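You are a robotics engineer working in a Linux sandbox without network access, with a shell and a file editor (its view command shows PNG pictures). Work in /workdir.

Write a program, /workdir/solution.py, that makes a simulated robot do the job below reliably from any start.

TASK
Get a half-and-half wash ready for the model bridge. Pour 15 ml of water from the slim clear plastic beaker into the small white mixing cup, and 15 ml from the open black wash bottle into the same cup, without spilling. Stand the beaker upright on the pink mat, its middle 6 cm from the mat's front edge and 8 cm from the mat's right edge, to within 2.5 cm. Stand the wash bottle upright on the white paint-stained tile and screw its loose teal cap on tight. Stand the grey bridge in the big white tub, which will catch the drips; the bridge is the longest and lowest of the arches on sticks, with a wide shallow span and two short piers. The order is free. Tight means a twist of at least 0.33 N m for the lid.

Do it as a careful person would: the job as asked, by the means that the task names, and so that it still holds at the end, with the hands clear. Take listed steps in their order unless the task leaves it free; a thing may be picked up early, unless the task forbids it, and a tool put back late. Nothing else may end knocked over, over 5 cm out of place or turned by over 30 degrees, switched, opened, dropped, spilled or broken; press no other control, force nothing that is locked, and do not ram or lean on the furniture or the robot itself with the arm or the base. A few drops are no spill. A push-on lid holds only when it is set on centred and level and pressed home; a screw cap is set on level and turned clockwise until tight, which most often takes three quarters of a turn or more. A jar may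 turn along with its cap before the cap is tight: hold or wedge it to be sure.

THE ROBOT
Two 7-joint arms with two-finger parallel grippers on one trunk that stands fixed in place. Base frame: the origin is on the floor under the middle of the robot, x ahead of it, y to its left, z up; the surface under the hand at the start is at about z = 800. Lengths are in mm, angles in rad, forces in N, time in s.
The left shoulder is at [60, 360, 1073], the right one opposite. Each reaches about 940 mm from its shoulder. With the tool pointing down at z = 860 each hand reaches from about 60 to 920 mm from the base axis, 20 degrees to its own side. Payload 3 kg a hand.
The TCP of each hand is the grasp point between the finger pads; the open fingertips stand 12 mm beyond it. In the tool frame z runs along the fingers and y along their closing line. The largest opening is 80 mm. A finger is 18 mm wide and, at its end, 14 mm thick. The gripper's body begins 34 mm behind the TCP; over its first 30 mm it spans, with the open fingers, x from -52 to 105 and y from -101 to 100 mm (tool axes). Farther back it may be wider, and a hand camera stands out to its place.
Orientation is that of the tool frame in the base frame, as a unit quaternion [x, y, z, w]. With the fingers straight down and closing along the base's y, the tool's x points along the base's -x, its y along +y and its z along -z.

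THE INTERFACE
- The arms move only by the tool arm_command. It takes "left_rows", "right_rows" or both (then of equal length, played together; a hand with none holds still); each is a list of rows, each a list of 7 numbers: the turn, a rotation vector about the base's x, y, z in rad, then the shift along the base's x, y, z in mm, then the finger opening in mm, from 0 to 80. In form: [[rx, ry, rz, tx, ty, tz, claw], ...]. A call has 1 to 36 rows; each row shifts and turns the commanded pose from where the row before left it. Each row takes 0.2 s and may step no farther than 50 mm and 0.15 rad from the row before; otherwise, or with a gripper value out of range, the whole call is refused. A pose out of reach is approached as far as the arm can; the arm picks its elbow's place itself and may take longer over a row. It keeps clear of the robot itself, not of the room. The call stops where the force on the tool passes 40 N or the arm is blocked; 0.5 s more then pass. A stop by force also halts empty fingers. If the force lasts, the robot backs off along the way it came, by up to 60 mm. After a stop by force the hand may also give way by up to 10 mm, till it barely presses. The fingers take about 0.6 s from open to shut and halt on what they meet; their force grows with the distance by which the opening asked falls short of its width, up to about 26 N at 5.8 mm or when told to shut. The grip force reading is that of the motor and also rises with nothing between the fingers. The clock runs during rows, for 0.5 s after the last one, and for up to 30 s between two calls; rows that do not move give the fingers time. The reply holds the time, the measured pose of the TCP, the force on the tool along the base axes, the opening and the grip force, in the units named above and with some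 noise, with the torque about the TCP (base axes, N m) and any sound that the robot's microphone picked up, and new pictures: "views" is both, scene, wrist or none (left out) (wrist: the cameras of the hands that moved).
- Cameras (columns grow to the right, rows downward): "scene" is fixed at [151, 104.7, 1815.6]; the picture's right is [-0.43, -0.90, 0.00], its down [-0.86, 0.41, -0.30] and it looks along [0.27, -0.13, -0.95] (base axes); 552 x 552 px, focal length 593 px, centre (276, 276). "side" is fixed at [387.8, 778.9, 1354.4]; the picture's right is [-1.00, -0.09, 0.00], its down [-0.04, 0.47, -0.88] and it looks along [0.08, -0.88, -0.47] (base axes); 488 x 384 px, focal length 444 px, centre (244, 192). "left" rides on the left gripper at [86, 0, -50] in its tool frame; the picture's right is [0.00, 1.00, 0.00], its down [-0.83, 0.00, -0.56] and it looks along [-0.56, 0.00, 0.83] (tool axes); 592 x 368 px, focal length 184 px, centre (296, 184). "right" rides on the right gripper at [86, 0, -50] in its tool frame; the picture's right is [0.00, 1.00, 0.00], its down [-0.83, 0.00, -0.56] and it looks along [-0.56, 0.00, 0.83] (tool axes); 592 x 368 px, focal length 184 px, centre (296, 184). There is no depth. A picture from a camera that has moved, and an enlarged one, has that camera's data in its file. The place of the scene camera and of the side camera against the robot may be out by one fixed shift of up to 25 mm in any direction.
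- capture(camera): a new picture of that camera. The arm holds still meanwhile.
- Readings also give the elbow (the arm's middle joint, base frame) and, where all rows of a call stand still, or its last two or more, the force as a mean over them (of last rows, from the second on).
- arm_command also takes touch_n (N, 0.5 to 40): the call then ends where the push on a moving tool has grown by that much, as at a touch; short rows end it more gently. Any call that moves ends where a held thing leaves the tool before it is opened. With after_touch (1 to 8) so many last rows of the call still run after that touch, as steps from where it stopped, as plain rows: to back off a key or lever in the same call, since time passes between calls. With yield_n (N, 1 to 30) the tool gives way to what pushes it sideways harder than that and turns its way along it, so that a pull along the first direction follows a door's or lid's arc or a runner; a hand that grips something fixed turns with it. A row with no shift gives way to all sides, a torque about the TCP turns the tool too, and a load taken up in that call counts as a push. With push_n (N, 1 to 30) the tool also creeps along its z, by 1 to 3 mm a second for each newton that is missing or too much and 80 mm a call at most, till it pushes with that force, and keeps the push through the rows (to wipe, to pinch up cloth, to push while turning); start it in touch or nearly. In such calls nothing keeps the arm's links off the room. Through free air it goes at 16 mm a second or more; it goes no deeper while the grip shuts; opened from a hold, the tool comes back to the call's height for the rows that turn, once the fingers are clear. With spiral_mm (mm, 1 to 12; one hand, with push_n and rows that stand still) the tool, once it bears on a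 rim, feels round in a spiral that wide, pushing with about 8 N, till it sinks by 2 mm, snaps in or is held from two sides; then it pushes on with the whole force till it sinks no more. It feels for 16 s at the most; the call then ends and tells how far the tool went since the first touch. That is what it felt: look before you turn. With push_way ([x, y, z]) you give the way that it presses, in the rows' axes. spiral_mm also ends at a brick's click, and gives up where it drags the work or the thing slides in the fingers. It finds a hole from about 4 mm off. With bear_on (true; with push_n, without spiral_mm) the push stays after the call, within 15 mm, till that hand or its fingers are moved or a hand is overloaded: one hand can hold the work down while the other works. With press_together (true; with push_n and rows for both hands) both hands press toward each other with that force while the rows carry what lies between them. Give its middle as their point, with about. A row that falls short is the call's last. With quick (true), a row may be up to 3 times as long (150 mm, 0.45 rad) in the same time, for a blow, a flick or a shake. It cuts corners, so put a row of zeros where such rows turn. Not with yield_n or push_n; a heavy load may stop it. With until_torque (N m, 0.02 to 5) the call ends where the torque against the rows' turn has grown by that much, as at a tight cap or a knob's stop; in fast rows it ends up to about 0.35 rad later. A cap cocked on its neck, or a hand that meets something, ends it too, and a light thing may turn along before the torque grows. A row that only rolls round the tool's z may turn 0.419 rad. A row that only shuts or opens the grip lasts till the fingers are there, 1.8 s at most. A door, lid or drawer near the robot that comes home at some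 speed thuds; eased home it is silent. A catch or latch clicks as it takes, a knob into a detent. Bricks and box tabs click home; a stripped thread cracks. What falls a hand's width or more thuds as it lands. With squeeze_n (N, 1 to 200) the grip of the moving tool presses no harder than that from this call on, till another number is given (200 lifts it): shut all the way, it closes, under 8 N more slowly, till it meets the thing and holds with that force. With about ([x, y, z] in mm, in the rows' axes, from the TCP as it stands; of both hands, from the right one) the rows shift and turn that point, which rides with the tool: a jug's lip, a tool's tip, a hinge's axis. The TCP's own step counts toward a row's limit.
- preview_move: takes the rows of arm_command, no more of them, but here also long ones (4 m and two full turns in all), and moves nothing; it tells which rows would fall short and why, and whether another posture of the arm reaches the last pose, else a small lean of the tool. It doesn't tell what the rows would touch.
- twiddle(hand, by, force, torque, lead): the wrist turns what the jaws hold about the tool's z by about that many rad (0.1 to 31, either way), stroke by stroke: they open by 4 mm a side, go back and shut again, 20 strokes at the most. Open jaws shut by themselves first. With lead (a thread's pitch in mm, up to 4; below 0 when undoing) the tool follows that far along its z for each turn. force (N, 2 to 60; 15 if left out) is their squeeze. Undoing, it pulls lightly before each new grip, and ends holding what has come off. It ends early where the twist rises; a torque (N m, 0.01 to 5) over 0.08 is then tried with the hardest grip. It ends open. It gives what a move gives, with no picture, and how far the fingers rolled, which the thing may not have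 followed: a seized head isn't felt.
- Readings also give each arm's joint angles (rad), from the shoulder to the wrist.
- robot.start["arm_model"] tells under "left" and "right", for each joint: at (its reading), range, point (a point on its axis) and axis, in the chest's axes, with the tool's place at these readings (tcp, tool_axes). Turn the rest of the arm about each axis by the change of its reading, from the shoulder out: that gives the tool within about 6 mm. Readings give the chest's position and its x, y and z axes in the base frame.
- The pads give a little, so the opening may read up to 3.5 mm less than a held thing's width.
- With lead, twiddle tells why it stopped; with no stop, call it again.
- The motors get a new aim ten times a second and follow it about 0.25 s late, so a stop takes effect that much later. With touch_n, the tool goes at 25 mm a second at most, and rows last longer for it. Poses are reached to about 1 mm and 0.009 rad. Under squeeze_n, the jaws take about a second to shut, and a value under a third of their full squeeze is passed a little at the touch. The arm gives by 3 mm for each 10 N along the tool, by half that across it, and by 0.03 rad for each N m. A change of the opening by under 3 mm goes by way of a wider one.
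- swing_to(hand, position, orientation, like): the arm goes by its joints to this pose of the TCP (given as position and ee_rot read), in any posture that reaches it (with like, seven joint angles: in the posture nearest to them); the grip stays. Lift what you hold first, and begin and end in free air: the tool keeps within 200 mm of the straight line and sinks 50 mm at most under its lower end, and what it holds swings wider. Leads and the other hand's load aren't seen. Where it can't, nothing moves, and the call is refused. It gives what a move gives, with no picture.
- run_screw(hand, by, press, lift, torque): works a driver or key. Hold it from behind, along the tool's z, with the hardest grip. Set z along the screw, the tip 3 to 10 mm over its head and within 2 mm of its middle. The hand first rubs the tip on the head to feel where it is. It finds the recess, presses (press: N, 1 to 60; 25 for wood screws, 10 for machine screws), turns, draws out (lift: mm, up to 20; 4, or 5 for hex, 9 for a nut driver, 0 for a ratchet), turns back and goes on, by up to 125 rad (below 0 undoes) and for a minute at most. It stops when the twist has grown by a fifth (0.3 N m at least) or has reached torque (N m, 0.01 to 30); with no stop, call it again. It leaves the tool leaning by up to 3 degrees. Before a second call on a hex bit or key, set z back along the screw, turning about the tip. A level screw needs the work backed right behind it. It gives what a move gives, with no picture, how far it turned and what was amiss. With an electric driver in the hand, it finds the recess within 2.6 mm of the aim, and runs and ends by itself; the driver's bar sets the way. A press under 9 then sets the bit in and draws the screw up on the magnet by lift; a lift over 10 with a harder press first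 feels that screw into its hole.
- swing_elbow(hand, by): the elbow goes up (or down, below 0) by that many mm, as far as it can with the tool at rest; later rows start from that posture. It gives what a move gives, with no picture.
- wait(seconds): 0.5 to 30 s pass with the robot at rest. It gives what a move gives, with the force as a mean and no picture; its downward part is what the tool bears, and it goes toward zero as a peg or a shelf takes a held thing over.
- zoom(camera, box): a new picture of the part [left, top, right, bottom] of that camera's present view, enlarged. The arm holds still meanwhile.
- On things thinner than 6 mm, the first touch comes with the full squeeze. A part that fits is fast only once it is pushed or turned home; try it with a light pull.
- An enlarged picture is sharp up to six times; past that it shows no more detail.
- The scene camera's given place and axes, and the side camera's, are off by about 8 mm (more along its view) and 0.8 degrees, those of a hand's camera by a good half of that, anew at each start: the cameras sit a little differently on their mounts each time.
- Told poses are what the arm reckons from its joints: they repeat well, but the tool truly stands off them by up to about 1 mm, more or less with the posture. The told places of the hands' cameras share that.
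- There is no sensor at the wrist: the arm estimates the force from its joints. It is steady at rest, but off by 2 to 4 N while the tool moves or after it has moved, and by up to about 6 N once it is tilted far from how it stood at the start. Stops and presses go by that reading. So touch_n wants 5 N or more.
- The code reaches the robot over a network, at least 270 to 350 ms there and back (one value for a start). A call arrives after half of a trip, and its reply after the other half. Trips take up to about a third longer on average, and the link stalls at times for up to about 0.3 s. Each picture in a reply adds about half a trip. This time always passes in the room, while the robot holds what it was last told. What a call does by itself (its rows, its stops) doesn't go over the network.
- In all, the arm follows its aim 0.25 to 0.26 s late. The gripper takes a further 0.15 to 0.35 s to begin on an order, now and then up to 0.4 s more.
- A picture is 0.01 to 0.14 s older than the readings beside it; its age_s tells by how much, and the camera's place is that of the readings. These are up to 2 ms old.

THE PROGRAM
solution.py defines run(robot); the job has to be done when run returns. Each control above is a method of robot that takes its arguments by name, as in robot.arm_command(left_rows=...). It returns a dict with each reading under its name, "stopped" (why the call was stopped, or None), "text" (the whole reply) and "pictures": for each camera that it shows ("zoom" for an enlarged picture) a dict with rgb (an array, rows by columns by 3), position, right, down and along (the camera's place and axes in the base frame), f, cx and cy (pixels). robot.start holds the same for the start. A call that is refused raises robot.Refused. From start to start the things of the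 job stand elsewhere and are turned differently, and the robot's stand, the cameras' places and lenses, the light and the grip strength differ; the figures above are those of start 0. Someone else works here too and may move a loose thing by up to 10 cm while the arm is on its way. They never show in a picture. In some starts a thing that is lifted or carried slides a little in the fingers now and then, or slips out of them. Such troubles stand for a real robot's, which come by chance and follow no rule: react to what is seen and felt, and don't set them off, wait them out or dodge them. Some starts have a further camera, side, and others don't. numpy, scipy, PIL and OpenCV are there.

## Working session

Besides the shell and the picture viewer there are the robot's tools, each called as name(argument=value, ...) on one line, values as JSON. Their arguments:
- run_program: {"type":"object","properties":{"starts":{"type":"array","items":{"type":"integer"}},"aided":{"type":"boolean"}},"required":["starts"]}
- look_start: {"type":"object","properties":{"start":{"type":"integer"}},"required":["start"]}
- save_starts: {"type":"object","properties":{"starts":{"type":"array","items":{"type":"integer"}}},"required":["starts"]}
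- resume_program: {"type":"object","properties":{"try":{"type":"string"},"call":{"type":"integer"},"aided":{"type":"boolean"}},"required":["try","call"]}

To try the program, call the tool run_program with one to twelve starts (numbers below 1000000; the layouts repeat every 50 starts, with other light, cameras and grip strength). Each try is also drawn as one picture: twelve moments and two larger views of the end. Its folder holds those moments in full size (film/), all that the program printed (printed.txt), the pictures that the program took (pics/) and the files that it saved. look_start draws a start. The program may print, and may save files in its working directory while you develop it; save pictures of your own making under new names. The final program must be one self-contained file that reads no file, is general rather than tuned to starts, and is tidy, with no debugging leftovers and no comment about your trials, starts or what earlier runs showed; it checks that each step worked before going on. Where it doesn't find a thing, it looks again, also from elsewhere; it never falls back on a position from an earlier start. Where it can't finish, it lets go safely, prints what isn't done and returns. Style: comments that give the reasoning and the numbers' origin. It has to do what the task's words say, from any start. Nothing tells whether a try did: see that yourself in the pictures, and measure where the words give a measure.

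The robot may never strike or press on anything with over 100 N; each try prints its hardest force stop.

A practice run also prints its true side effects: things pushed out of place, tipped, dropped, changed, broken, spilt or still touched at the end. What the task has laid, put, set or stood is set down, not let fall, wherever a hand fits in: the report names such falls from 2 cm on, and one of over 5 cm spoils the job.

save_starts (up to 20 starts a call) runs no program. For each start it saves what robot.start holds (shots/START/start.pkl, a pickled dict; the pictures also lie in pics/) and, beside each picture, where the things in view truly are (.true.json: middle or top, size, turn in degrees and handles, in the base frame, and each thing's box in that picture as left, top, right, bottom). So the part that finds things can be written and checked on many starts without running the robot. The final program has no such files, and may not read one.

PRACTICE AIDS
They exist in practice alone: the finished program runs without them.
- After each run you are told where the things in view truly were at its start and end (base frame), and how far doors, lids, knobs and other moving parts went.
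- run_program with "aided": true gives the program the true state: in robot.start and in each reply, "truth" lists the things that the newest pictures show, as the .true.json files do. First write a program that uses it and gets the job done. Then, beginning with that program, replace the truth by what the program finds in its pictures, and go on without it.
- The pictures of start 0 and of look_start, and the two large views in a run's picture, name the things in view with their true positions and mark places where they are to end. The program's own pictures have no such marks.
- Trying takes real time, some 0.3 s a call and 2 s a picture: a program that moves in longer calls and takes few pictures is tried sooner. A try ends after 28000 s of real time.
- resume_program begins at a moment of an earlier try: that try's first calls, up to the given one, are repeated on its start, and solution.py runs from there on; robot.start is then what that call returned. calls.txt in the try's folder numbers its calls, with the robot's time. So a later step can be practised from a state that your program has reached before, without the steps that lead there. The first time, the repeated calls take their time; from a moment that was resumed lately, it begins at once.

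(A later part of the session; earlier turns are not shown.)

```bash
cd /workdir/dev; cat src/e_hand.py src/f_bench.py
```

```text
# ---------------------------------------------------------------------------------- a hand

def fingertip_drop(pitch):
    """How far below the TCP the fingertips reach: they stand 12 mm beyond it and are 18 wide."""
    return 12 * np.cos(np.radians(pitch)) + 9 * np.sin(np.radians(pitch))


class Grip:
    """A way of holding a thing: the TCP at a point of it (ahead, left, up from its place) and pitched so.

    turn is the hand's heading against the thing's own. hover and near (up, back) are where it looks from.
    """

    def __init__(self, thing, point, pitch, width, turn=0, hover=None, near=None):
        self.hover, self.near, self.opening = hover, near, min(1.9 * width, 80)
        self.thing, self.point, self.pitch, self.width, self.turn = thing, np.array(point, float), pitch, width, turn
        self.load = np.c_[self.in_tool(thing.spheres[:, :3]), thing.spheres[:, 3]]

    def in_tool(self, points):
        return (points - self.point) @ aim(self.turn, self.pitch)

    def place(self, pose):
        """The thing's place when the hand is at that pose."""
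        return pose[:3] + aim(*pose[3:]) @ self.in_tool(np.zeros(3))

    def poses(self, place, headings, tilt=0, part=(0, 0, 0)):
        """The hand's poses with that part of the thing at place, and the thing tilted ahead."""
        return poses(place, headings + self.turn, self.pitch - tilt, self.in_tool(np.array(part)))

    def stop(self, name, place, headings, tilt=0, part=(0, 0, 0), near=()):
        return Stop(name, self.poses(place, headings, tilt, part), self.width, self.load, (self.thing, *near))


class Hand:
    def __init__(self, robot, side, readings):
        self.robot, self.side, self.readings = robot, side, readings
        self.sign = 1 if side == "left" else -1
        self.chain = Chain(robot.start["arm_model"][side], np.array(robot.start["chest position"]), self.sign)
        self.heading, self.opening, self.grip = 180.0, 80.0, None
        self.mount, self.wood, self.latest = np.zeros(6), None, None
        self.refused = []                   # postures that the robot found no swing to

    def read(self, name):
        return np.array(self.readings[f"{self.side}_{name}"], float)

    def held(self):
        return self.grip and self.grip.thing

    def joints(self):
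        return self.read("joint angles")

    def axes(self):
        return Rotation.from_quat(self.read("ee_rot")).as_matrix()

    def pose(self):
        """The measured pose, its heading counted through full turns as the last move's was."""
        x, y, z = self.axes().T
        heading = self.heading + (np.degrees(np.arctan2(y[0], -y[1])) - self.heading + 180) % 360 - 180
        return np.r_[self.read("position"), heading, np.degrees(np.arctan2(x[2], -z[2]))]

    def play(self, path, **options):
        """Go through the poses, a row for each, and come to rest. Tells why it stopped early, if it did."""
        path = np.vstack([path, path[-1]])
        for part in np.array_split(path, -(-len(path) // 36)):
            axes = np.vstack([self.axes()[None], aim(part[:, 3], part[:, 4])])
            turns = Rotation.from_matrix(axes[1:] @ axes[:-1].transpose(0, 2, 1)).as_rotvec()
            shifts = np.diff(np.vstack([self.read("position"), part[:, :3]]), axis=0)
            stopped = self.command(np.c_[turns, shifts], **options)
            self.heading = part[-1, 3]
            if stopped:
                return stopped
        return None

    def command(self, moves, **options):
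        rows = np.c_[moves, np.full(len(moves), self.opening)].tolist()
        reply = self.robot.arm_command(**{f"{self.side}_rows": rows}, **options)
        self.readings.update(reply)
        self.check_grip()
        return reply["stopped"]

    def check_grip(self):
        if self.grip and abs(self.read("finger_gap") - self.grip.width) > 5:
            name, self.grip = self.grip.thing.name, None
            raise Trouble(f"the {name} is not between the fingers")

    def line(self, pose, pace):
        """A straight path at pace mm, or a fifth as many degrees, a row, with half steps at its ends."""
        start = self.pose()
        way = pose - start
        rows = int(np.ceil(max(norm(way[:3]) / pace, norm(way[3:]) / min(pace / 5, 8), 1)))
        return start + np.outer(np.r_[np.arange(0.5, rows) / rows, 1], way)

    def go(self, *stops, pace=40):
        for pose in stops:
            stopped = self.play(self.line(pose, pace))
            # Rows count from the arm's aim, which a touch or a push leaves off the measured pose.
            if not stopped and norm(self.read("position") - pose[:3]) > 2.5:
                stopped = self.play(self.line(pose, pace))
            if stopped or norm(self.read("position") - pose[:3]) > 6:
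                raise Trouble(f"the {self.side} hand did not get where it was sent ({stopped})")

    def swing(self, pose, posture):
        """Go by the joints, in legs that neither stray nor sink far. Tells whether the robot agreed to all."""
        joints = np.linspace(self.joints(), posture, 25)
        places, axes, _, _ = self.chain.forward(joints)
        places[-1], axes[-1], self.heading = pose[:3], aim(*pose[3:]), pose[3]
        for leg in (24, 12, 8, 6):
            chords = np.column_stack([np.interp(range(25), range(0, 25, leg), c[::leg]) for c in places.T])
            if norm(places - chords).max() < 160 and (chords - places)[:, 2].max() < 35:
                break
        for k in range(leg, 25, leg):
            try:
                reply = self.robot.swing_to(hand=self.side, position=places[k].tolist(), like=joints[k].tolist(),
                                            orientation=Rotation.from_matrix(axes[k]).as_quat().tolist())
            except self.robot.Refused:
                self.refused.append(posture)
                return False
            self.readings.update(reply)
            if reply["stopped"]:
                raise Trouble(f"the {self.side} arm's swing was stopped ({reply['stopped']})")
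        return True

    def lower(self, pose, beyond=12):
        """Feel down to a little beyond the pose. Tells how far above it something was touched."""
        if not self.play(self.line(raised(pose, -beyond), 4), touch_n=6):
            raise Trouble(f"the {self.side} hand found nothing to set its load on")
        return self.read("position")[2] - pose[2]

    def open(self, gap=80):
        if gap != self.opening:
            self.opening, self.grip = gap, None
            self.command(np.zeros((3, 6)))

    def shut(self, grip):
        self.opening, self.grip = 0, grip
        self.command(np.zeros((4, 6)))

    def turn(self, degrees, pace, **options):
        """Roll the upright hand clockwise, pace degrees a row."""
        rows = int(np.ceil(abs(degrees) / pace)) + 1
        return self.play(self.pose() - np.outer(np.linspace(0, degrees, rows), [0, 0, 0, 1, 0]), **options)

    def picture(self):
        self.latest = self.robot.capture(camera=self.side)["pictures"][self.side]
        return self.latest

    def view(self, picture=None):
        load = self.grip.load if self.grip else NOTHING
        hidden = list(zip(self.read("position") + load[:, :3] @ self.axes().T, load[:, 3] - 3))
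        return View(picture or self.picture(), self.mount, self.wood, self.read("finger_gap"), hidden)

    def close_up(self, point, reach):
        """An enlarged view of what lies within reach of the point, from the pose of the latest picture."""
        wide = self.view(self.latest)
        corners = wide.pixel(point + reach * unit(np.arange(0, 360, 30)))
        box = np.clip([corners.min(0), corners.max(0)], 0, wide.rgb.shape[1::-1]).round().astype(int)
        return self.view(self.robot.zoom(camera=self.side, box=box.ravel().tolist())["pictures"]["zoom"])

# ---------------------------------------------------------------------------------- the bench

AROUND = np.arange(0.0, 360, 15)        # the headings that the planner chooses from
CARRY = 105                             # clears the bottle, the tallest loose thing, by 15
BARE, FOUND, SURE = 0.25, 0.45, 0.6     # matches: the most of bare bench, the least accepted, a clear view


class Bench:
    """Knows where things are, and finds, takes and sets them down."""

    def __init__(self, robot):
        self.robot = robot
        readings = dict(robot.start)
        self.hands = [Hand(robot, side, readings) for side in HANDS]
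        self.tub = Round("tub", 52, 80, (51.5, 78), (52, 80), blue=(0.3, 0.5), dark=(-0.5, 0.6), step=0.2, shade=0.8)
        self.cap = Round("cap", 17, 16, (17, 0), (17, 16), blue=(0.75, 1.4), dark=(-0.1, 1), step=0.6, shade=0.8)
        self.cup = Round("cup", CUP_RADIUS, CUP_HEIGHT, (23.8, 41), (24, 42),
                         blue=(0.36, 0.52), dark=(-0.5, 0.7), step=0.33)
        self.bottle = Bottle("bottle", 22, 90, (22, 46), (21, 57), mouth=14, flare=-15, ready=40, onset=66.6,
                             rate=2.3, blue=(0.27, 1.5), dark=(0.35, 3), step=0.3, shade=0.7)
        self.beaker = Vessel("beaker", 27.5, 72, (23, 0), (25, 47), mouth=27.5, flare=3, ready=30, onset=46.1,
                             rate=2.2, blue=(0.2, 0.55), dark=(-1, 0.4), step=0.22)
        self.closed = Round("capped bottle", 22, 92, (17, 73), (17, 92),
                            blue=(0.75, 1.4), dark=(-0.6, 2), step=0.4, shade=0.8)
        self.tile, self.bridge, self.fallen = Tile(), Bridge(), Fallen()
        # The most distinctive first: what is found rules its place out for the rest.
        self.loose = [self.tub, self.tile, self.cap, self.bottle, self.cup, self.beaker]
        self.room, self.calibrated, self.surveys = None, False, 0

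    # ------------------------------------------------------------------ planning

    def other(self, hand):
        return self.hands[hand is self.hands[0]]

    def planner(self, hand):
        return Planner(self.room, hand, self.other(hand))

    def plan(self, hand, groups):
        """A route of straight moves through the groups, or at least through the first of them."""
        for count in range(len(groups), 0, -1):
            _, route = self.planner(hand).plan(groups[:count])
            if route:
                return route
        raise Trouble(f"the {hand.side} hand has no clear way to its stop '{groups[0][0].name}'")

    def choose(self, ways):
        """Hand, grip and route of the first way (hand, grip, groups) that is roomy, else of the best."""
        least, best = np.inf, None
        for hand, grip, groups in ways:
            cost, route = self.planner(hand).plan(groups, swing=True)
            if cost < least - 10:
                least, best = cost, (hand, grip, route)
            if least < 40 + 2 * sum(map(len, groups)):
                break
        if best is None:
            raise HemmedIn("no hand has room for the next moves")
        return best

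    def swing(self, ways):
        """Swing to the first stop of one of the ways. Gives its hand, grip and route."""
        ways = list(ways)
        for _ in range(6):
            hand, grip, route = self.choose(ways)
            posture = route.pop("posture")
            if hand.swing(next(iter(route.values())), posture):
                return hand, grip, route
            ways = [way for way in ways if way[0] is hand]          # it may be halfway there
        raise Trouble(f"the {hand.side} arm finds no way to swing")

    def nearest_hands(self, *things):
        return self.hands[::1 if sum(thing.place[1] for thing in things) > 0 else -1]

    def in_booth(self, point):
        x, y, _ = np.moveaxis(point - self.room.corner, -1, 0)
        return (x > 35) & (y > 492) & (y < 913)

    def booth_mouth(self):
        headings, pitches = np.mgrid[-75:46:30, 25:56:15].reshape(2, -1)
        return [Stop("mouth", poses(self.room.corner + [0, 700, 170], headings, pitches))]

    def park(self, hand):
        """Out of the booth, then high up beside the work."""
        if self.in_booth(hand.pose()[:3]):
            hand.go(self.plan(hand, [self.booth_mouth()])["mouth"])
        home = np.array([250, 680 * hand.sign, 1100])
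        if norm(hand.pose()[:3] - home) > 10:
            self.swing([(hand, None, [[Stop("home", poses(home, AROUND[::4], 10))]])])

    # ------------------------------------------------------------------ finding

    def places(self, xs, ys, thing):
        """Where in these ranges the thing could stand: on the table, mat, booth floor or tile, and in no other."""
        places = grid(np.arange(*xs, 4), np.arange(*ys, 4), TABLE).reshape(-1, 3)
        x, y, _ = (places - self.room.corner).T
        places[:, 2] += np.where(self.in_booth(places), BOOTH_FLOOR, MAT_THICKNESS * ((x > 0) & (y > 0) & (y < 940)))
        for other in self.loose:
            if other is thing or other.place is None:
                continue
            apart = norm((places - other.place)[:, :2])
            if other is self.tile:
                places[apart < 50, 2] = other.place[2] + other.height
            elif thing is not self.tile:
                places = places[apart > other.radius + min(thing.radius, 25) - 8]
        return places

    def find(self, thing, views, reach):
        """Place, yaw and match of the thing within reach of where it was."""
        x, y, _ = thing.place
        return thing.search(views, self.places((x - reach, x + reach + 1), (y - reach, y + reach + 1), thing))

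    def tour(self, hand):
        """Pictures from four sides and heights. Each new survey takes them from somewhere else."""
        shift, front = (0, -70, 70)[self.surveys % 3], self.room.corner[0]
        stops = [(190, 1100, 180, 10), (250, 960, 100, 15), (400, 1040, 260, 22), (430, 1100, 170, 12)]
        groups = []
        for k, (y, z, heading, pitch) in enumerate(stops):
            xs = (360, 400, front - 130) if k else (360,)
            spots = grid(xs, [(y + shift) * hand.sign], max(z, 1040) if self.calibrated else z).reshape(-1, 3)
            groups.append([Stop(k, poses(spots, heading * hand.sign, pitch))])
        _, _, route = self.swing((hand, None, groups[:count]) for count in (4, 3, 2))
        pictures = []
        for pose in route.values():
            hand.go(pose)
            pictures.append(hand.picture())
        self.park(hand)
        return pictures

    def survey(self):
        """Calibrate the hand cameras, if that is still to do, and find the mat and the loose things."""
        pictures = {hand: [] for hand in self.hands}
        if self.room is None:
            # Straight back from the start is clear wherever the booth stands.
            for hand in self.hands:
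                hand.go(np.array([360, 190 * hand.sign, 1100, 180, 10]))
                pictures[hand] = [self.robot.start["pictures"][hand.side], hand.picture()]
                hand.wood = wood_colour(pictures[hand])
            corner = find_mat_corner([hand.view(pictures[hand].pop()) for hand in self.hands])
            self.room = Room(corner, self.loose + [self.closed, self.fallen, self.bridge])
        for hand in self.hands:
            pictures[hand] += self.tour(hand)
        self.surveys += 1
        if not self.calibrated:
            for hand in self.hands:
                hand.wood = wood_colour(pictures[hand])
                hand.mount = calibrate(pictures[hand], hand.wood)
        views = [hand.view(picture) for hand in self.hands for picture in pictures[hand]]
        if not self.calibrated:
            self.room, self.calibrated = Room(find_mat_corner(views), self.room.things), True
        x, y, _ = self.room.corner
        known = {thing: thing.place for thing in self.loose}
        for thing in self.loose:
            thing.place = None
        for thing in self.loose:
            place, yaw, match = thing.search(views, self.places((x - 270, x + 130), (y - 300, y + 1100), thing))
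            thing.seen = match > FOUND
            if thing.seen:
                thing.place, thing.yaw = place, yaw
        for thing in self.loose:            # what isn't seen may still be in the way
            if not thing.seen:
                thing.place = known[thing]

    def note_cap(self, on, place):
        """With the cap on, it and the bottle are one thing to find and to keep clear of."""
        self.loose[2:-2] = [self.fallen, self.closed] if on else [self.cap, self.bottle]
        for thing in (self.cap, self.bottle, self.fallen, self.closed):
            thing.place = place if thing is self.loose[3] else None
            thing.seen = thing.place is not None

    def need(self, *things):
        for thing in things:
            if not thing.seen:
                raise Trouble(f"the {thing.name} is not in sight")

    def look(self, hand, target):
        """Fix the target's place from close by and check its neighbours. Tells whether anything was moved."""
        view, moved = hand.view(), False
        others = [thing for thing in self.loose if thing.seen and thing is not target and thing is not hand.held()]
        for thing in [target] + others:
            if thing is not target and not view.shows(thing.place + thing.height * UP, thing.radius):
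                continue
            place, yaw, match = self.find(thing, [view], 8)
            there = match > BARE
            if there and thing is not target:
                continue
            if match < SURE:
                place, yaw, match = self.find(thing, [view], 124)
            shifted = place is None or norm(place - thing.place) > 12
            if match > (FOUND if thing is target and not there else SURE):
                moved |= shifted
                thing.place, thing.yaw = place, yaw
            # Glare may leave a faint match, which does if nothing else around matches better.
            elif thing is target and not there and (shifted or match < 0.1):
                raise Trouble(f"the {thing.name} is not where it was")
        return moved

    # ------------------------------------------------------------------ taking and setting down

    def taking(self, grip, up=CARRY, place=None, headings=AROUND):
        """Two stops to look from, the grip and the lift."""
        place = grip.thing.place if place is None else place
        at, near = grip.poses(place, headings), (grip.thing,)
        return [Stop("hover", raised(at, *grip.hover), grip.opening), Stop("near", raised(at, *grip.near), grip.opening, near=near),
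                Stop("grip", at, grip.opening, near=near), grip.stop("lift", place + up * UP, headings)]

    def setting(self, grip, spots, up=CARRY, headings=None):
        if headings is None:
            spots, headings = np.repeat(spots, len(AROUND), 0), np.tile(AROUND, len(spots))
        down = grip.stop("down", spots, headings, near=(self.tile,))
        return [grip.stop("above", spots + up * UP, headings), down,
                Stop("away", raised(down.poses, max(up, 60)), grip.opening, near=down.near)]

    def free_spots(self, thing):
        """Up to three bare spots where either hand can spin above the thing: off the shoulders and the booth."""
        front = self.room.corner[0]
        spots = grid(np.arange(front - 220, front - 40, 15), np.arange(-240, 241, 15), TABLE).reshape(-1, 3)
        room = np.min([self.room.distance(spots, (thing,)) - thing.radius,
                       self.room.distance(spots + 60 * UP, (thing,)) - 45,
                       self.room.distance(spots + 150 * UP, self.loose) - 100,
                       np.hypot(spots[:, 0] - 60, np.abs(spots[:, 1]) - 360) - 300], 0)
        room = np.minimum(room, 70) - 0.03 * np.abs(spots[:, 1])
        chosen = []
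        while len(chosen) < 3 and (room.max() > 15 or not chosen):
            chosen.append(spots[room.argmax()])
            room[norm(spots - chosen[-1]) < 70] = 0
        return np.array(chosen)

    def take(self, thing, ways):
        """Grip and lift the thing in one of these ways, looking twice on the way in. Gives the hand."""
        hand, grip, route = self.swing(ways)
        hand.open(grip.opening)
        heading, change = route["grip"][3] - grip.turn, np.zeros(5)
        for stop in ("hover", "near"):
            hand.go(route[stop] + change)
            if self.look(hand, thing):
                raise Moved(f"something was moved while a hand reached for the {thing.name}")
            if len(thing.yaws) > 1:
                heading += (thing.yaw - heading + 180) % 360 - 180
            change = grip.poses(thing.place, heading) - route["grip"]
        hand.go(route["grip"] + change, pace=15)
        hand.shut(grip)
        hand.go(route["lift"] + change, pace=20)
        return hand

    def set_down(self, hand, group):
        """Feel the way down with the load, let go and draw back."""
        grip, route = hand.grip, self.plan(hand, [group])
        hand.go(route["above"], pace=30)
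        if hand.lower(route["down"]) > 15:
            raise Trouble(f"something is in the way under the {grip.thing.name}")
        grip.thing.place, grip.thing.yaw = grip.place(route["down"]), route["down"][3] - grip.turn
        hand.open(grip.opening)
        hand.go(route["away"], pace=30)

    def recover(self):
        """Bring both hands out, empty, and leave what they held standing in a bare spot."""
        for hand in sorted(self.hands, key=lambda hand: hand.pose()[4]):
            grip, pose = hand.grip, hand.pose()
            if pose[4] < -80:               # it is level beside the bottle that the other hand holds
                hand.open()
                hand.go(raised(pose, 0, -100))
            elif pose[2] < TABLE + 150 or grip:
                if not grip:
                    hand.open(min(hand.read("finger_gap") + 45, 80))
                hand.go(np.r_[pose[:2], max(pose[2], TABLE + (80 if self.in_booth(pose[:3]) else 160)), pose[3:]], pace=20)
            if hand.held() is self.bridge:
                hand.go(raised(hand.pose(), max(TABLE + 215 - hand.pose()[2], 0) * (pose[4] < grip.pitch - 20)))
                self.set_down(hand, self.setting(grip, *self.bridge_rests()))
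            elif hand.held():
                self.set_down(hand, self.setting(grip, self.free_spots(grip.thing)))
            hand.open()
            self.park(hand)

    def let_go(self):
        """The last resort: feel straight down with whatever is held, open and draw back."""
        for hand in self.hands:
            with contextlib.suppress(Trouble, self.robot.Refused):
                pose = hand.pose()
                if hand.grip and hand.held() is not self.other(hand).held():
                    hand.lower(np.r_[pose[:2], TABLE + 25, pose[3:]])
                hand.open()
                hand.go(pose)

    def bridge_rests(self):
        """Spots at the front of the booth, the height to come in at, and yaws that leave the pier free."""
        x, y, yaws = np.mgrid[100:161:30, 660:701:40, -90:-59:15].reshape(3, -1)
        return self.room.corner + np.c_[x, y, np.full(len(x), BOOTH_FLOOR)], 30, yaws
```

```bash
cd /workdir/dev; cat src/g_job.py
```

```text
# ---------------------------------------------------------------------------------- the job

STROKE = 135            # degrees that the hand turns the cap before it grips anew
TIGHT = 0.4             # N m: a fifth more than asked
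CAP_BORE = 14.7         # its inner radius
LEAN = 57               # degrees from the table: the flattest that keeps the fingers above the tub's rim


class Job(Bench):
    """The steps of the job. Each can be run again, and then does what is still missing."""

    def __init__(self, robot):
        super().__init__(robot)
        self.capped = Grip(self.closed, 93.5 * UP, 0, 32.7, hover=(110, 70), near=(45, 40))
        self.tight = False

    def make_room(self, thing):
        """Move a hemmed-in thing to a bare spot, with any grip that reaches it."""
        spots = self.free_spots(thing)
        grips = [self.cap_grip(p) if thing is self.cap else self.vessel_grip(thing, p) for p in (25, 40, 55, 0)]
        hand = self.take(thing, ((hand, grip, [self.taking(grip), self.setting(grip, spots)])
                                 for grip in grips for hand in self.nearest_hands(thing)))
        self.set_down(hand, self.setting(hand.grip, self.free_spots(thing)))
        self.park(hand)

    def fetch(self, thing, ways):
        try:
            return self.take(thing, ways())
        except HemmedIn:
            self.make_room(thing)
            return self.take(thing, ways())

    # ------------------------------------------------------------------ pouring

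    @staticmethod
    def vessel_grip(vessel, pitch):
        """The axis runs through the pads' middle, 4 mm beyond the TCP, and the rim clears the gripper's body."""
        a = np.radians(pitch)
        height = max(53, vessel.height - (35 - vessel.mouth * np.sin(a)) / np.cos(a))
        return Grip(vessel, height * UP - 4 * aim(0, pitch)[:, 2], pitch, 2 * vessel.radius - 1.5,
                    hover=(90, 70), near=(35, 45))

    def vessel_ways(self, vessel, spots, pour):
        """From the side with the camera on top: tilting then brings the camera over the cup."""
        for places in spots:
            for pitch in (62, 71, 52, 42):
                grip = self.vessel_grip(vessel, pitch)
                for hand in self.nearest_hands(vessel, self.cup):
                    yield hand, grip, [self.taking(grip), *[self.pouring(grip)] * pour, self.setting(grip, places)]

    def tilted(self, grip, heading, tilt):
        """The hand's pose with the vessel tilted so over the cup."""
        vessel = grip.thing
        short, height = vessel.lip(np.asarray(tilt, float)[..., None])
        lip = self.cup.place + height * UP - short * unit(heading)
        return grip.poses(lip, heading, tilt, (vessel.mouth, 0, vessel.height))

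    def pouring(self, grip):
        vessel = grip.thing
        ready = self.tilted(grip, AROUND, vessel.ready)
        dip = self.tilted(grip, AROUND, vessel.tilt_for(MEASURE + 2 - vessel.poured))
        upright = grip.stop("upright", self.cup.place + CARRY * UP - 55 * unit(AROUND), AROUND)
        close = upright._replace(near=(vessel, self.cup))
        return [upright, upright._replace(name="over", poses=raised(ready, 85)),
                *[close._replace(name=name, poses=pose) for name, pose in
                  (("ready", ready), ("dip", dip), ("ready", ready), ("over", raised(ready, 85)))], upright]

    def pour(self, hand, afterward):
        """Pour in short dips, reading the cup's level after each, until the measure is in."""
        grip, vessel = hand.grip, hand.held()
        for _ in range(4):
            route = self.plan(hand, [self.pouring(grip), afterward])
            heading = route["ready"][3]
            hand.go(route["upright"], route["over"], pace=30)
            if not self.look(hand, self.cup):
                hand.go(self.tilted(grip, heading, vessel.ready), pace=20)
                if not self.look(hand, self.cup):
                    break
            hand.go(route["over"], route["upright"], pace=30)
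        else:
            raise Trouble("the cup does not stay where it is")
        before = self.bottle.poured + self.beaker.poured - vessel.poured
        for dip in range(8):
            # What is in the cup can't be taken out. So the first dip only feels out how the vessel
            # sits in the fingers, and the others aim a little short.
            wanted = (0.95 if dip else 0.4) * (MEASURE - vessel.poured)
            tilt = vessel.tilt_for(wanted)
            rise = np.linspace(vessel.ready, tilt, 8)
            path = self.tilted(grip, heading, np.r_[rise, np.full(10, tilt), rise[-2::-1], np.full(5, vessel.ready)])
            if hand.play(path):
                hand.go(raised(path[-1], 10))
                raise Trouble(f"the {vessel.name} met something while it was tilted")
            level = read_level(hand.close_up(self.cup.place + CUP_HEIGHT * UP, 32), self.cup)
            # Where no surface shows, an empty cup has stayed empty; a filled one has got what was aimed at.
            guess = vessel.poured + wanted if before + vessel.poured else 0
            vessel.learn(tilt, guess if level is None else level - before)
            self.cup.blue, self.cup.dark = (0.2, 2), (-0.5, 5)      # it now shows black inside
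            if level is None and self.look(hand, self.cup):
                raise Moved("the cup was moved between two dips")
            if vessel.done():
                break
        hand.go(route["over"], route["upright"], pace=30)
        if not vessel.done():
            raise Trouble(f"only {vessel.poured:.0f} ml came out of the {vessel.name}")

    def pour_wash(self):
        """The black wash goes in first: the cup's level then shows plainly, under the water too."""
        if not self.bottle.done():
            self.need(self.bottle, self.cup)
            hand = self.fetch(self.bottle, lambda: self.vessel_ways(self.bottle, [self.free_spots(self.bottle)], True))
            self.pour(hand, self.setting(hand.grip, self.free_spots(self.bottle)))
            self.set_down(hand, self.setting(hand.grip, self.free_spots(self.bottle)))
            self.park(hand)

    def beaker_goal(self):
        return self.room.corner + [60, 80, MAT_THICKNESS]

    def pour_water(self):
        if not self.beaker.done():
            self.need(self.beaker, self.cup)
            goal = self.beaker_goal()[None]
            hand = self.fetch(self.beaker, lambda: self.vessel_ways(self.beaker, [goal, self.free_spots(self.beaker)], True))
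            setting = self.setting(hand.grip, goal)
            self.pour(hand, setting)
            self.beaker.high = (24.7, 39)       # what shows of it is the water, which has sunk by 8 mm
            self.set_down(hand, setting)
            self.look(hand, self.beaker)
            self.park(hand)

    def stand_beaker(self):
        self.need(self.beaker)
        goal = self.beaker_goal()
        if norm(self.beaker.place - goal) > 15:
            hand = self.fetch(self.beaker, lambda: self.vessel_ways(self.beaker, [goal[None]], False))
            self.set_down(hand, self.setting(hand.grip, goal[None]))
            if self.look(hand, self.beaker):
                raise Moved("the beaker is not where it was set down")
            self.park(hand)

    # ------------------------------------------------------------------ the cap

    def cap_grip(self, pitch):
        """The fingertips' lowest corners stay 2.5 mm above the table."""
        return Grip(self.cap, (fingertip_drop(pitch) + 2.5) * UP, pitch, 32.7, hover=(125, 60), near=(75, 55 * (pitch == 0)))

    def seating(self, grip):
        place, near = self.bottle.place, (self.bottle, self.cap)
        return [grip.stop("sight", place + 125 * UP - 70 * unit(AROUND), AROUND),
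                grip.stop("tipped", place + 100 * UP, AROUND, 16, near=near),
                grip.stop("neck", place + 90 * UP, AROUND, near=near),
                grip.stop("turned", place + 80 * UP, AROUND - STROKE, near=near),
                self.capped.stop("hanging", place + CARRY * UP, AROUND - STROKE, near=near)]

    def tightening(self):
        """In front of the booth, midway between the arms, and high enough for a camera under the bottle."""
        place = np.array([min(self.room.corner[0] - 100, 430), 0, TABLE + 190])
        return [self.capped.stop("meet", place, AROUND[::2]), self.capped.stop("tight", place, AROUND[::2] - STROKE)]

    def onto_tile(self):
        group = self.setting(self.capped, (self.tile.place + self.tile.height * UP)[None])
        return [group[0]._replace(name="view", poses=raised(group[0].poses, 15, 60))] + group

    def cap_ways(self):
        grip = self.cap_grip(0)
        for hand in self.hands:
            yield hand, grip, [self.taking(grip, 125), self.seating(grip), self.tightening(), self.onto_tile()]

    def seat(self, hand, heading):
        """Put the cap over the neck, which leaves it under 1 mm of play.

        It is hooked on as by hand: tipped, its low side goes down beyond the neck and is drawn back,
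        so that the neck settles into its curve. Then it is levelled and sinks by 9 mm.
        """
        grip, top = hand.grip, self.bottle.place + self.bottle.height * UP
        # (beyond the neck, above its rim, tilt) of the low side; the bottle rocks by 3 degrees at most.
        beyond, above, tilt = np.array([(5, 8, 16), (5, 2, 16), (5, -1, 16), (5, -3, 16), (5, -3, 16), (2.5, -3, 16),
                                        (0, -3, 16), (-2, -3, 16), (-4, -3, 16), (-5, -3, 16), (-5, -3, 16),
                                        (-5, -3, 12), (-5, -2.5, 9), (-5, -2, 6), (-5, -2, 3), (-5, -2, 0),
                                        (-4, -2, 0), (-2, -3, 0), (0, -3, 0)]).T
        for aside in (0, 2.5, -2.5, 0):
            middle = top + aside * unit(heading + 90)
            edge = middle + np.outer(CAP_BORE + beyond, unit(heading)) + np.outer(above, UP)
            path, rim = grip.poses(edge, heading, tilt, (CAP_BORE, 0, 0)), grip.poses(middle, heading)
            hand.go(raised(rim, 12), path[0], pace=25)
            if not hand.play(path[1:]) and hand.lower(rim, 16) < -4.5:
                return rim
        raise Trouble("the cap does not sink over the bottle's neck")

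    def start_thread(self, hand):
        """Set the cap on and give it one stroke, after which the bottle hangs by it."""
        grip = hand.grip
        for _ in range(4):
            route = self.plan(hand, [self.seating(grip), self.tightening()])
            hand.go(route["sight"])
            if self.look(hand, self.bottle):
                continue
            rim, place = self.seat(hand, route["neck"][3]), self.bottle.place
            self.note_cap(True, place)
            hand.grip = self.capped
            hand.turn(STROKE, 17, push_n=8)             # the push also keeps the bottle from turning along
            hand.go(raised(hand.pose(), 20), pace=8)
            foot = place + 21 * unit(hand.heading + np.arange(-40, 41, 10)) + 4 * UP
            if np.median(hand.view().sample(foot)[1]) < 0.25:       # bare bench where its foot stood
                hand.go(raised(hand.pose(), CARRY - 20), pace=20)
                return
            self.note_cap(False, place)
            hand.grip = grip
            hand.go(raised(hand.pose(), 25))
        raise Trouble("the cap does not take the thread")

    def grip_anew(self, hand, pose, turns):
        """Let go of the cap, sight it after each of two turns from that pose, and grip it again on its axis.

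        The bottle rolls a little in the other hand under the twist. From between the open fingers
        the cap's two sides tell only how far it lies to one side, so it takes two headings.
        """
        hand.open()
        aside, sides = np.arange(-38, 38.1, 0.5), np.repeat([-1, 1, 0, 1, -1], [6, 6, 57, 6, 6])
        lines = []
        for turn in turns:
            hand.turn(hand.heading - pose[3] + turn, 23)
            tcp, (_, across, along) = hand.read("position"), hand.axes().T
            _, blue, pink, _ = hand.view().sample(tcp + aside[:, None, None] * across + np.outer(range(2, 13, 2), along))
            middle = aside[np.correlate((blue - pink).mean(1), sides).argmax() + len(sides) // 2]
            lines.append([*across[:2], across[:2] @ tcp[:2] + middle])
        axis = np.linalg.solve(np.array(lines)[:, :2], np.array(lines)[:, 2])
        hand.go(np.r_[axis, pose[2], hand.heading, 0])
        hand.shut(self.capped)

    def tighten(self, hand):
        """The other hand holds the bottle while the cap is turned in short steps until it is tight."""
        helper = self.other(hand)
        meet = self.plan(hand, [self.tightening(), self.onto_tile()])["meet"]
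        hand.go(meet, pace=30)
        grip = Grip(self.closed, (3, 0, 20), -90, 43)       # so low that the upper fingers pass over its body
        at = grip.poses(self.capped.place(meet), helper.sign * np.arange(45.0, 150, 15))
        helper.open()
        _, _, route = self.swing([(helper, grip, [[Stop("beside", raised(at, 0, -130)), Stop("hold", at)]])])
        helper.go(route["hold"], pace=20)
        helper.shut(grip)
        twist = 0
        for _ in range(24):
            # A side force means that the hand turns off the cap's axis, and would wring it out of the fingers.
            if hand.heading < meet[3] - STROKE + 15 or norm(hand.read("force")[:2]) > 10:
                self.grip_anew(hand, meet, (90, 0))
            hand.turn(STROKE / 6, 6)
            helper.check_grip()
            # The twist grows by 0.3 N m a step, so one step more makes up for the reading's error of up to 0.2.
            self.tight, twist = twist > TIGHT, hand.read("ft_torque")[2]
            if self.tight:
                break
        self.grip_anew(hand, meet, (STROKE - 90, STROKE))
        helper.open()
        helper.go(route["beside"])
        self.park(helper)

    def raise_bottle(self):
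        """A capped bottle that has slipped out and fallen over is taken round its body and tipped upright."""
        self.closed.place, self.closed.seen = None, False
        spots, yaw = self.free_spots(self.fallen), np.array([self.fallen.yaw])
        upright = {Grip(self.fallen, (-38, 0, Fallen.AXIS + 4), pitch - 90, 43, hover=(110, 0), near=(65, 0)):
                   Grip(self.closed, (-4, 0, 48), pitch, 43) for pitch in (70, 62)}
        hand = self.take(self.fallen, ((hand, grip, [self.taking(grip, headings=yaw), self.setting(upright[grip], spots)])
                                       for grip in upright for hand in self.nearest_hands(self.fallen)))
        hand.grip = upright[hand.grip]
        self.note_cap(True, self.fallen.place)
        self.set_down(hand, self.setting(hand.grip, spots))
        self.park(hand)

    def on_tile(self):
        return norm((self.closed.place - self.tile.place)[:2]) < 25

    def close_bottle(self):
        if self.closed in self.loose:
            if self.fallen.seen:
                self.raise_bottle()
            self.need(self.closed, self.tile)
            if self.tight and self.on_tile():
                return
            groups = [self.taking(self.capped), *[self.tightening()] * (not self.tight), self.onto_tile()]
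            hand = self.take(self.closed, ((hand, self.capped, groups) for hand in self.hands))
        else:
            self.need(self.cap, self.bottle, self.tile)
            hand = self.fetch(self.cap, self.cap_ways)
            self.start_thread(hand)
        if not self.tight:
            self.tighten(hand)
        for _ in range(4):
            hand.go(self.plan(hand, [self.onto_tile()])["view"], pace=30)
            if not self.look(hand, self.tile):
                break
        self.set_down(hand, self.onto_tile()[1:])
        self.look(hand, self.closed)
        self.park(hand)
        if not (self.tight and self.on_tile()):
            raise Trouble("the bottle is not on the tile" if self.tight else "the cap did not come tight")

    # ------------------------------------------------------------------ the bridge

    def bridge_grip(self, x, y, pitch, width, turn):
        """The plate is thin, so the fingertips' lowest corners go to 1 mm above what it lies on."""
        return Grip(self.bridge, (x, y, fingertip_drop(pitch) + 1), pitch, width, turn, hover=(60, 60), near=(35, 12))

    def into_tub(self, grip):
        """A look past the bridge, then down with its far end.

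        That goes close to one wall, where it can't slide, so that the bridge leans across the tub onto the rim.
        """
        headings, sides = np.tile(AROUND[::2], 2), np.repeat([[-125], [125]], len(AROUND[::2]), 0)
        beside = self.tub.place + 140 * UP - 50 * unit(headings) + sides * unit(headings + 90)
        foot, end = self.tub.place + 15 * unit(AROUND) + 2 * UP, (Bridge.END, 0, 0)
        stand = grip.stop("stand", foot, AROUND, LEAN, end, near=(self.tub,))
        return [[grip.stop("beside", beside, headings)],
                [grip.stop("hang", foot + CARRY * UP, AROUND, LEAN, end), stand,
                 Stop("leave", raised(stand.poses, 50, -25), near=stand.near),
                 Stop("away", raised(stand.poses, 130, -35), near=stand.near)]]

    def standing_ways(self, places, yaws):
        """Across the pier's whole height, so that pitching the hand stands the bridge on its far end."""
        for pitch in (35, 20):
            grip = self.bridge_grip(3, 0, pitch, 53, 0)
            for hand in self.hands:
                yield hand, grip, [self.booth_mouth(), self.taking(grip, 80, places, yaws), *self.into_tub(grip)]

    def draw_bridge_out(self):
        """At the back of the booth there is room only for a grip across the pier's width."""
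        spots, up, yaws = self.bridge_rests()
        _, later, route = self.choose(self.standing_ways(spots, yaws))
        rest = later.place(route["grip"])[None], up, route["grip"][3:4]
        grips = [self.bridge_grip(0, -14, pitch, 25, turn) for turn in (90, -90) for pitch in (35, 25, 45, 55)]
        hand = self.take(self.bridge, ((hand, grip, [self.booth_mouth(), self.taking(grip, up, None, np.array([self.bridge.yaw])),
                                                     self.setting(grip, *rest)]) for grip in grips for hand in self.hands))
        self.set_down(hand, self.setting(hand.grip, *rest))
        self.look(hand, self.bridge)
        hand.go(self.plan(hand, [self.booth_mouth()])["mouth"])

    def find_bridge(self):
        """Look into the booth, then over the bench in front of it."""
        hand, corner = self.hands[0], self.room.corner
        places = self.places(corner[0] + np.array([-260, 380]), corner[1] + np.array([300, 1050]), self.bridge)
        for x, y, z, pitch in ((40, 690, 170, 60), (90, 660, 130, 45), (-150, 600, 230, 35), (-150, 800, 230, 35)):
            stop = Stop("peer", poses(corner + [x, y, z], np.array([0, 15, 30]), pitch))
            with contextlib.suppress(HemmedIn):
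                self.swing([(hand, None, [[stop]])])
                hand.open()
                place, yaw, match = self.bridge.search([hand.view()], places)
                if match > 0.6:
                    self.bridge.place, self.bridge.yaw = place, yaw
                    return
        raise Trouble("the bridge is not in sight")

    def tub_mouth(self, hand):
        """The shares of the tub's mouth that show other than bench, and that show the bridge's violet grey."""
        rings = np.arange(15, 46, 10)[:, None, None] * unit(np.arange(0, 360, 10))
        _, blue, pink, free = hand.view().sample(self.tub.place + self.tub.height * UP + rings)
        return [(free * part).sum() / max(free.sum(), 1) for part in (blue > 0.2, (blue > 0.3) & (pink > 0.15))]

    def stand_bridge(self):
        if self.bridge.stood:
            return
        self.need(self.tub)
        self.find_bridge()
        try:
            hand = self.take(self.bridge, self.standing_ways(self.bridge.place, np.array([self.bridge.yaw])))
        except HemmedIn:
            self.draw_bridge_out()
            hand = self.take(self.bridge, self.standing_ways(self.bridge.place, np.array([self.bridge.yaw])))
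        for _ in range(5):
            hand.go(self.plan(hand, self.into_tub(hand.grip))["beside"], pace=30)
            if not self.look(hand, self.tub):
                route = self.plan(hand, self.into_tub(hand.grip)[1:])
                hand.go(route["hang"], pace=30)
                if self.tub_mouth(hand)[0] > 0.85:
                    break
        else:
            raise Trouble("the tub is not under the bridge")
        if hand.lower(route["stand"]) > 15:
            raise Trouble("the bridge does not reach the tub's floor")
        hand.open()
        hand.go(route["leave"], route["away"], pace=20)
        self.bridge.place, self.bridge.stood = self.tub.place, self.tub_mouth(hand)[1] > 0.05
        if not self.bridge.stood:
            raise Trouble("the bridge did not stay in the tub")
        self.park(hand)


def attempt(job, step):
    """Try a step up to five times, clearing up and looking afresh in between. Tells whether it worked."""
    lost = False
    for _ in range(5):
        try:
            if lost or not job.calibrated:
                job.survey()
            step()
            return True
        except (Trouble, job.robot.Refused) as trouble:
            print("Trouble:", trouble)
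            lost = not isinstance(trouble, Moved)
            job.recover()
    return False


def run(robot):
    job = Job(robot)
    undone = {job.pour_wash: "pour 15 ml from the wash bottle",
              job.pour_water: "pour 15 ml of water",
              job.stand_beaker: "stand the beaker on the mat",
              job.close_bottle: "cap the bottle and stand it on the tile",
              job.stand_bridge: "stand the bridge in the tub"}
    try:
        for step in list(undone):
            # Without the wash in the cup, the water can't be measured.
            if (step != job.pour_water or job.bottle.done()) and attempt(job, step):
                del undone[step]
    except (Trouble, robot.Refused) as trouble:
        print("Giving up:", trouble)
        job.let_go()
    for name in undone.values():
        print("Not done:", name)
```

```bash
cd /workdir/dev; cat src/c_things.py src/c2_things.py
```

```text
# ---------------------------------------------------------------------------------- things

COARSE = (2.5, 3.5)         # reaches across the error of a place from a 4 mm grid


class Thing:
    """A thing of known shape and colour; place is the middle of its foot, once it is found.

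    blue and dark are the ranges of its top's blueness and of how much darker that is than what
    lies around it. step is the change of blueness to expect across its outline; for some things
    a change of lightness by shade does as well.
    """

    yaws = np.zeros(1)

    def __init__(self, name, radius, height, blue, dark, step, shade=None):
        self.name, self.radius, self.height = name, radius, height
        self.blue, self.dark, self.step, self.shade = blue, dark, step, shade
        self.place, self.yaw, self.seen = None, 0.0, False

    def columns(self):
        """Upright cylinders (middle of the top, radius) that cover the thing."""
        return [(self.place + self.height * UP, self.radius)]

    def contrast(self, lighter, bluer):
        """How much a step from outside to inside looks like the thing's outline; 1 is as expected."""
        return np.maximum(bluer / self.step, np.abs(lighter) / self.shade if self.shade else -1)

    def match(self, views, places, yaws, reach, limit=1.0):
        """How well the thing would explain the pictures (0 to 1) at each of these poses.

        The step is taken between points that lie reach (pixels, mm at least) to either side of the outline.
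        """
        total, count = np.zeros((2, len(places)))
        for view in views:
            points, normals, weights, face = self.outline(view.origin, places, yaws)
            across = normals * np.maximum(reach[0] * norm(points - view.origin) / view.f, reach[1])[..., None]
            inside, outside = view.sample(points - across), view.sample(points + across)
            seen = weights * inside[3] * outside[3]
            share = seen / (seen.sum(1, keepdims=True) + 1e-6)
            edge = (share * np.clip(self.contrast(*(inside - outside)[:2]), -0.3, limit)).sum(1)
            light, blue, _, free = view.sample(face)
            dark = (share * outside[0]).sum(1, keepdims=True) - light
            fits = ramp(np.abs(blue - np.clip(blue, *self.blue)), 0.08, 0)
            fits *= ramp(np.abs(dark - np.clip(dark, *self.dark)), 0.25, 0)
            trust = ramp(seen.sum(1) / weights.sum(1), 0.55, 0.85)
            total += trust * edge * (fits * free).sum(1) / (free.sum(1) + 1e-6)
            count += trust
        return total / np.maximum(count, min(len(views), 2))

    def search(self, views, places):
        """The best of these places, refined, with its yaw and its match."""
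        _, blue, _, free = np.stack([v.sample(places[:, None] + self.core) for v in views], 1)
        places = places[((blue > self.blue[0] - 0.1) * free).sum((0, 2)) > 0.65 * free.sum((0, 2))]
        if not len(places):
            return None, 0.0, 0.0
        scores = np.array([self.match(views, places, np.full(len(places), yaw), COARSE) for yaw in self.yaws])
        k, i = np.unravel_index(scores.argmax(), scores.shape)
        place, yaw = places[i], self.yaws[k]
        for pitch, reach in ((1.8, (2.0, 2.0)), (0.7, (1.2, 0.8)), (0.2, (1.0, 0.4))):
            span = pitch * np.arange(-3, 4)
            turns = yaw + (span if len(self.yaws) > 1 else self.yaws)
            near = np.tile(place + grid(span, span, 0).reshape(-1, 3), (len(turns), 1))
            turns = np.repeat(turns, len(span) ** 2)
            best = self.match(views, near, turns, reach, 1.5).argmax()
            place, yaw = near[best], turns[best]
        return place, yaw, self.match(views, place[None], np.array([yaw]), COARSE)[0]


class Round(Thing):
    """A round thing. What shows of it clearly is a cone between two rings (radius, height)."""

    def __init__(self, name, radius, height, low, high, **colour):
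        super().__init__(name, radius, height, **colour)
        self.low, self.high = low, high
        self.spheres = np.array([(0, 0, z, radius + 3) for z in np.linspace(min(15, height / 2), max(height - 14, height / 2), 4)])
        self.core = 0.6 * high[0] * unit(np.arange(0, 360, 45)) + high[1] * UP

    def outline(self, eye, places, yaws):
        """The far part of the upper ring, the near part of the lower and the two sides between."""
        (r0, z0), (r1, z1) = self.low, self.high
        away = places + z0 * UP - eye
        level = np.hypot(away[:, :1], away[:, 1:2]) + 1e-6
        graze = np.arccos(np.clip(((r1 - r0) / (z1 - z0) * away[:, 2:] - r0) / level, -1, 1))
        ring = np.tile(np.linspace(-np.pi, np.pi, 36, endpoint=False), (len(places), 1))
        side, one = np.tile(np.linspace(0.1, 0.9, 6), (len(places), 1)), np.ones(6)
        angle = np.hstack([ring, graze * one, -graze * one]) + np.arctan2(away[:, 1:2], away[:, :1])
        rise = np.hstack([np.abs(ring) <= graze, side, side])[..., None]
        normals = unit(np.degrees(angle))
        points = places[:, None] + normals * (r0 + rise * (r1 - r0)) + (z0 + rise * (z1 - z0)) * UP
        length = np.sin(graze) * level / norm(away)[:, None] * (z1 - z0) / r1 * one
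        return points, normals, np.hstack([np.ones_like(ring), length, length]), places[:, None] + self.core


class Flat(Thing):
    """A thing that lies flat, given by its corners about a point well inside it."""

    def __init__(self, name, corners, height, yaws, **colour):
        super().__init__(name, norm(np.array(corners, float)).max(), height, **colour)
        corners, points, normals = np.array([at_height(c, 0) for c in corners]), [], []
        sense = np.sign(np.cross(corners, np.roll(corners, -1, 0))[:, 2].sum())
        for a, b in zip(corners, np.roll(corners, -1, 0)):
            n = max(1, int(norm(b - a) / 9))
            points += [a + (b - a) * (k + 0.5) / n for k in range(n)]
            normals += [sense * np.cross(b - a, UP) / norm(b - a)] * n
        self.yaws, self.points, self.normals = yaws, np.array(points), np.array(normals)
        self.core = (norm(self.points).min() - 6) * unit(np.arange(0, 360, 45)) + height * UP

    def outline(self, eye, places, yaws):
        """The upper edge of the sides that face away, the middle of those that face the camera."""
        axes = np.stack([unit(yaws), unit(yaws + 90)], 1)
        top = places[:, None] + self.points[:, :2] @ axes + self.height * UP
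        normals = self.normals[:, :2] @ axes
        facing = ((top - eye) * normals).sum(-1, keepdims=True) < 0
        return top - facing * self.height / 2 * UP, normals, np.ones(top.shape[:2]), top - 6 * normals



class Tile(Flat):
    def __init__(self):
        super().__init__("tile", [(50, 50), (-50, 50), (-50, -50), (50, -50)], 7, np.arange(0, 90, 7.5),
                         blue=(0.35, 0.6), dark=(-1.2, -0.2), step=0.35)


class Bridge(Flat):
    """Its place is the middle of the pier with the stick; its x runs from there along the deck."""

    END = 112.5

    def __init__(self):
        corners = [(-13, 27), (112, 27), (113, -28), (87, -28), (85, 2), (49, 10), (13.5, 3), (13, -27), (-13, -27)]
        super().__init__("bridge", corners, 9, np.arange(0, 360, 4.0), blue=(0.36, 0.7), dark=(-0.2, 1.8), step=0.2)
        plate = [(x, y, 5, 17) for x in (0, 33, 66, 99) for y in (-14, 14)]
        self.spheres = np.array(plate + [(-17, -48, 1, 9), (-31, -78, 1, 9)], float)
        self.stood = False

    def columns(self):
        if self.stood:                      # its pier and stick stand out of the tub
            return [(self.place + 140 * UP, 110)]
        return [(self.place + x * unit(self.yaw) + self.height * UP, 34) for x in (8, 50, 92)]


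class Vessel(Round):
    """What is poured from. mouth is its radius at the lip, flare the lean of its wall below the lip.

    It is held over the cup at the tilt ready and begins to run at the tilt onset. From there on,
    each degree brings another rate ml above its lip.
    """

    def __init__(self, name, radius, height, low, high, mouth, flare, ready, onset, rate, **colour):
        super().__init__(name, radius, height, low, high, **colour)
        self.mouth, self.flare, self.ready, self.onset, self.rate = mouth, flare, ready, onset, rate
        self.poured = 0.0

    def lip(self, tilt):
        """How far short of the cup's middle the lip is at that tilt, and how high above the table.

        It pours near the middle, so that a dribble down the wall still lands inside; when ready it
        draws back for the camera. Its wall stays 5 mm from the cup's rim, its foot 12 from the table.
        """
        short, a = np.interp(tilt, (self.ready, self.onset - 3), (16, 4)), np.radians(tilt)
        over_rim = CUP_HEIGHT + (CUP_RADIUS - short) / np.tan(a + np.radians(self.flare)) + 5 / np.sin(a)
        return short, np.maximum(over_rim, self.height * np.cos(a) + (self.radius - self.mouth) * np.sin(a) + 12)

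    def tilt_for(self, ml):
        """The tilt of a dip that gives so much more.

        Flow over a lip goes about with the square of the volume e above it, so that a dip lets
        e - 1 / (1 / e + DRAIN) out.
        """
        above = ml / 2 + np.sqrt(ml ** 2 / 4 + ml / DRAIN)
        return self.onset + (self.poured + above) / self.rate

    def learn(self, tilt, poured):
        """Book a dip, and correct the onset by what it gave."""
        self.onset += np.clip(tilt - self.tilt_for(max(poured - self.poured, 0)), -6, 4)
        self.poured = max(poured, self.poured)

    def done(self):
        return self.poured > MEASURE - 1


class Bottle(Vessel):
    COLLAR = np.vstack([r * unit(np.arange(0, 360, 10)) for r in (14.8, 16.2)]) + 73.5 * UP

    def search(self, views, places):
        """Its outline changes with its level; from close by, the teal collar under its neck gives its axis."""
        place, yaw, match = super().search(views, places)
        if match > 0 and len(views) == 1 and norm(views[0].origin - place) < 320:
            for pitch in (1.0, 0.2):
                span = pitch * np.arange(-8, 9)
                near = place + grid(span, span, 0).reshape(-1, 3)
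                _, blue, _, free = views[0].sample(near[:, None] + self.COLLAR)
                place = near[(blue @ free.min(0) - 0.01 * norm(near - place)).argmax()]
        return place, yaw, match


class Fallen(Thing):
    """The capped bottle on its side. Its place is under the cap's middle; its x runs from foot to cap."""

    AXIS = 22                               # its height above the table
    yaws = np.arange(0, 360, 5.0)

    def __init__(self):
        super().__init__("fallen bottle", 22, 44, blue=(0.7, 1.5), dark=(-0.6, 2), step=0.35)
        self.spheres = np.array([(x, 0, self.AXIS, 25) for x in (-70, -48, -26, -6)], float)
        self.core = 5 * unit(np.arange(0, 360, 45)) + self.AXIS * UP

    def columns(self):
        return [(self.place + x * unit(self.yaw) + self.height * UP, 26) for x in self.spheres[:, 0]]

    def outline(self, eye, places, yaws):
        """The sides of body and cap, and the point of each end that shows farthest out."""
        along, cap = unit(yaws)[:, None], places[:, None] + self.AXIS * UP
        side = np.cross(cap - eye, along)
        side /= norm(side)[..., None]
        x = np.tile(np.r_[-80:-29:10, -5:6:5], 2)[:, None]
        radius = np.where(x < -20, 22, 17) * np.repeat([[1], [-1]], len(x) // 2, 0)
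        ends, outward = cap + along * [[8], [-86]], along * [[1], [-1]]
        ends += np.cross(side, outward) * np.sign(((ends - eye) * along).sum(-1, keepdims=True)) * [[17], [22]]
        points = np.hstack([cap + x * along + radius * side, ends])
        normals = np.hstack([np.sign(radius) * side, outward])
        return points, normals, np.ones(points.shape[:2]) + 2 * (np.arange(len(x) + 2) >= len(x)), places[:, None] + self.core


def find_rim(view, cup):
    """The middle of the cup's rim to a tenth of a mm, from where its white ends; None if it doesn't show."""
    ways, radii, middle = unit(np.arange(0, 360, 5)), np.arange(21, 28, 0.1), cup.place + CUP_HEIGHT * UP
    blue = view.sample(middle + radii[:, None, None] * ways)[1]
    steps = blue[:-12] - blue[12:]
    weights = np.maximum(steps - 0.6 * steps.max(0), 1e-9)
    edge = ways[:, :2] * (radii[6:-6] @ weights / weights.sum(0))[:, None]
    circle = [0, 0, CUP_RADIUS]
    for scale in (2, 0.2):
        fit = least_squares(lambda c: norm(edge - c[:2]) - c[2], circle, loss="cauchy", f_scale=scale)
        circle = fit.x
    if np.median(steps.max(0) * (np.abs(fit.fun) < 0.7)) < 0.1:
        return None
    # The rim's known size tells how far away it is.
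    return view.origin + (middle + at_height(circle, 0) - view.origin) * CUP_RADIUS / circle[2]


def read_level(view, cup):
    """The ml in the cup, from the height at which a sharp edge runs all round its wall; None if none does."""
    rim = find_rim(view, cup)
    if rim is None:
        return None
    # The inner wall flares from a radius of 16 mm at the table to 22 at the rim.
    heights, flare = np.arange(2, 48, 0.2), 6 / CUP_HEIGHT
    z = heights[:, None, None]
    light, blue, _, _ = view.sample(rim + (z - CUP_HEIGHT) * UP + (16 + flare * z) * unit(np.arange(0, 360, 2)))
    rows = np.flatnonzero(heights < CUP_HEIGHT)[2:]
    if np.median(light[rows[-1]]) - np.median(light[0]) < 0.9:
        # With water on top the surface may look as pale as the cup, and only bluer.
        steps = np.median(blue[rows - 2] - blue[rows + 2], 1)
        if steps.max() < 0.02:
            return None
        level = heights[rows[steps.argmax()]]
    else:
        # The cup has a soft stain line of its own at 32 mm, and the meniscus shows another edge
        # below the true one: that is the highest of the clear steps that remain.
        steps = np.median(light[rows + 2] - light[rows - 2], 1) - 0.12 * np.exp(-((heights[rows] - 32.2) / 2.6) ** 2)
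        edges = rows[(steps == maximum_filter1d(steps, 11)) & (steps > max(0.6 * steps.max(), 0.07))]
        if not len(edges):
            return None
        # Mostly the bench shines through a seam round the surface. Where the seam is dark, the edge is its top.
        seam_shows = np.median(blue[edges[-1] + 22] - blue[edges[-1] + 4]) > 0.04
        level = heights[edges[-1]] - (0 if seam_shows else 1.5)
    # The liquid is a frustum; the cup's floor and the meniscus take 3.5 mm of its height.
    return max(np.pi * ((16 + flare * (level - 3.5)) ** 3 - 16 ** 3) / (3000 * flare), 0.0)
```

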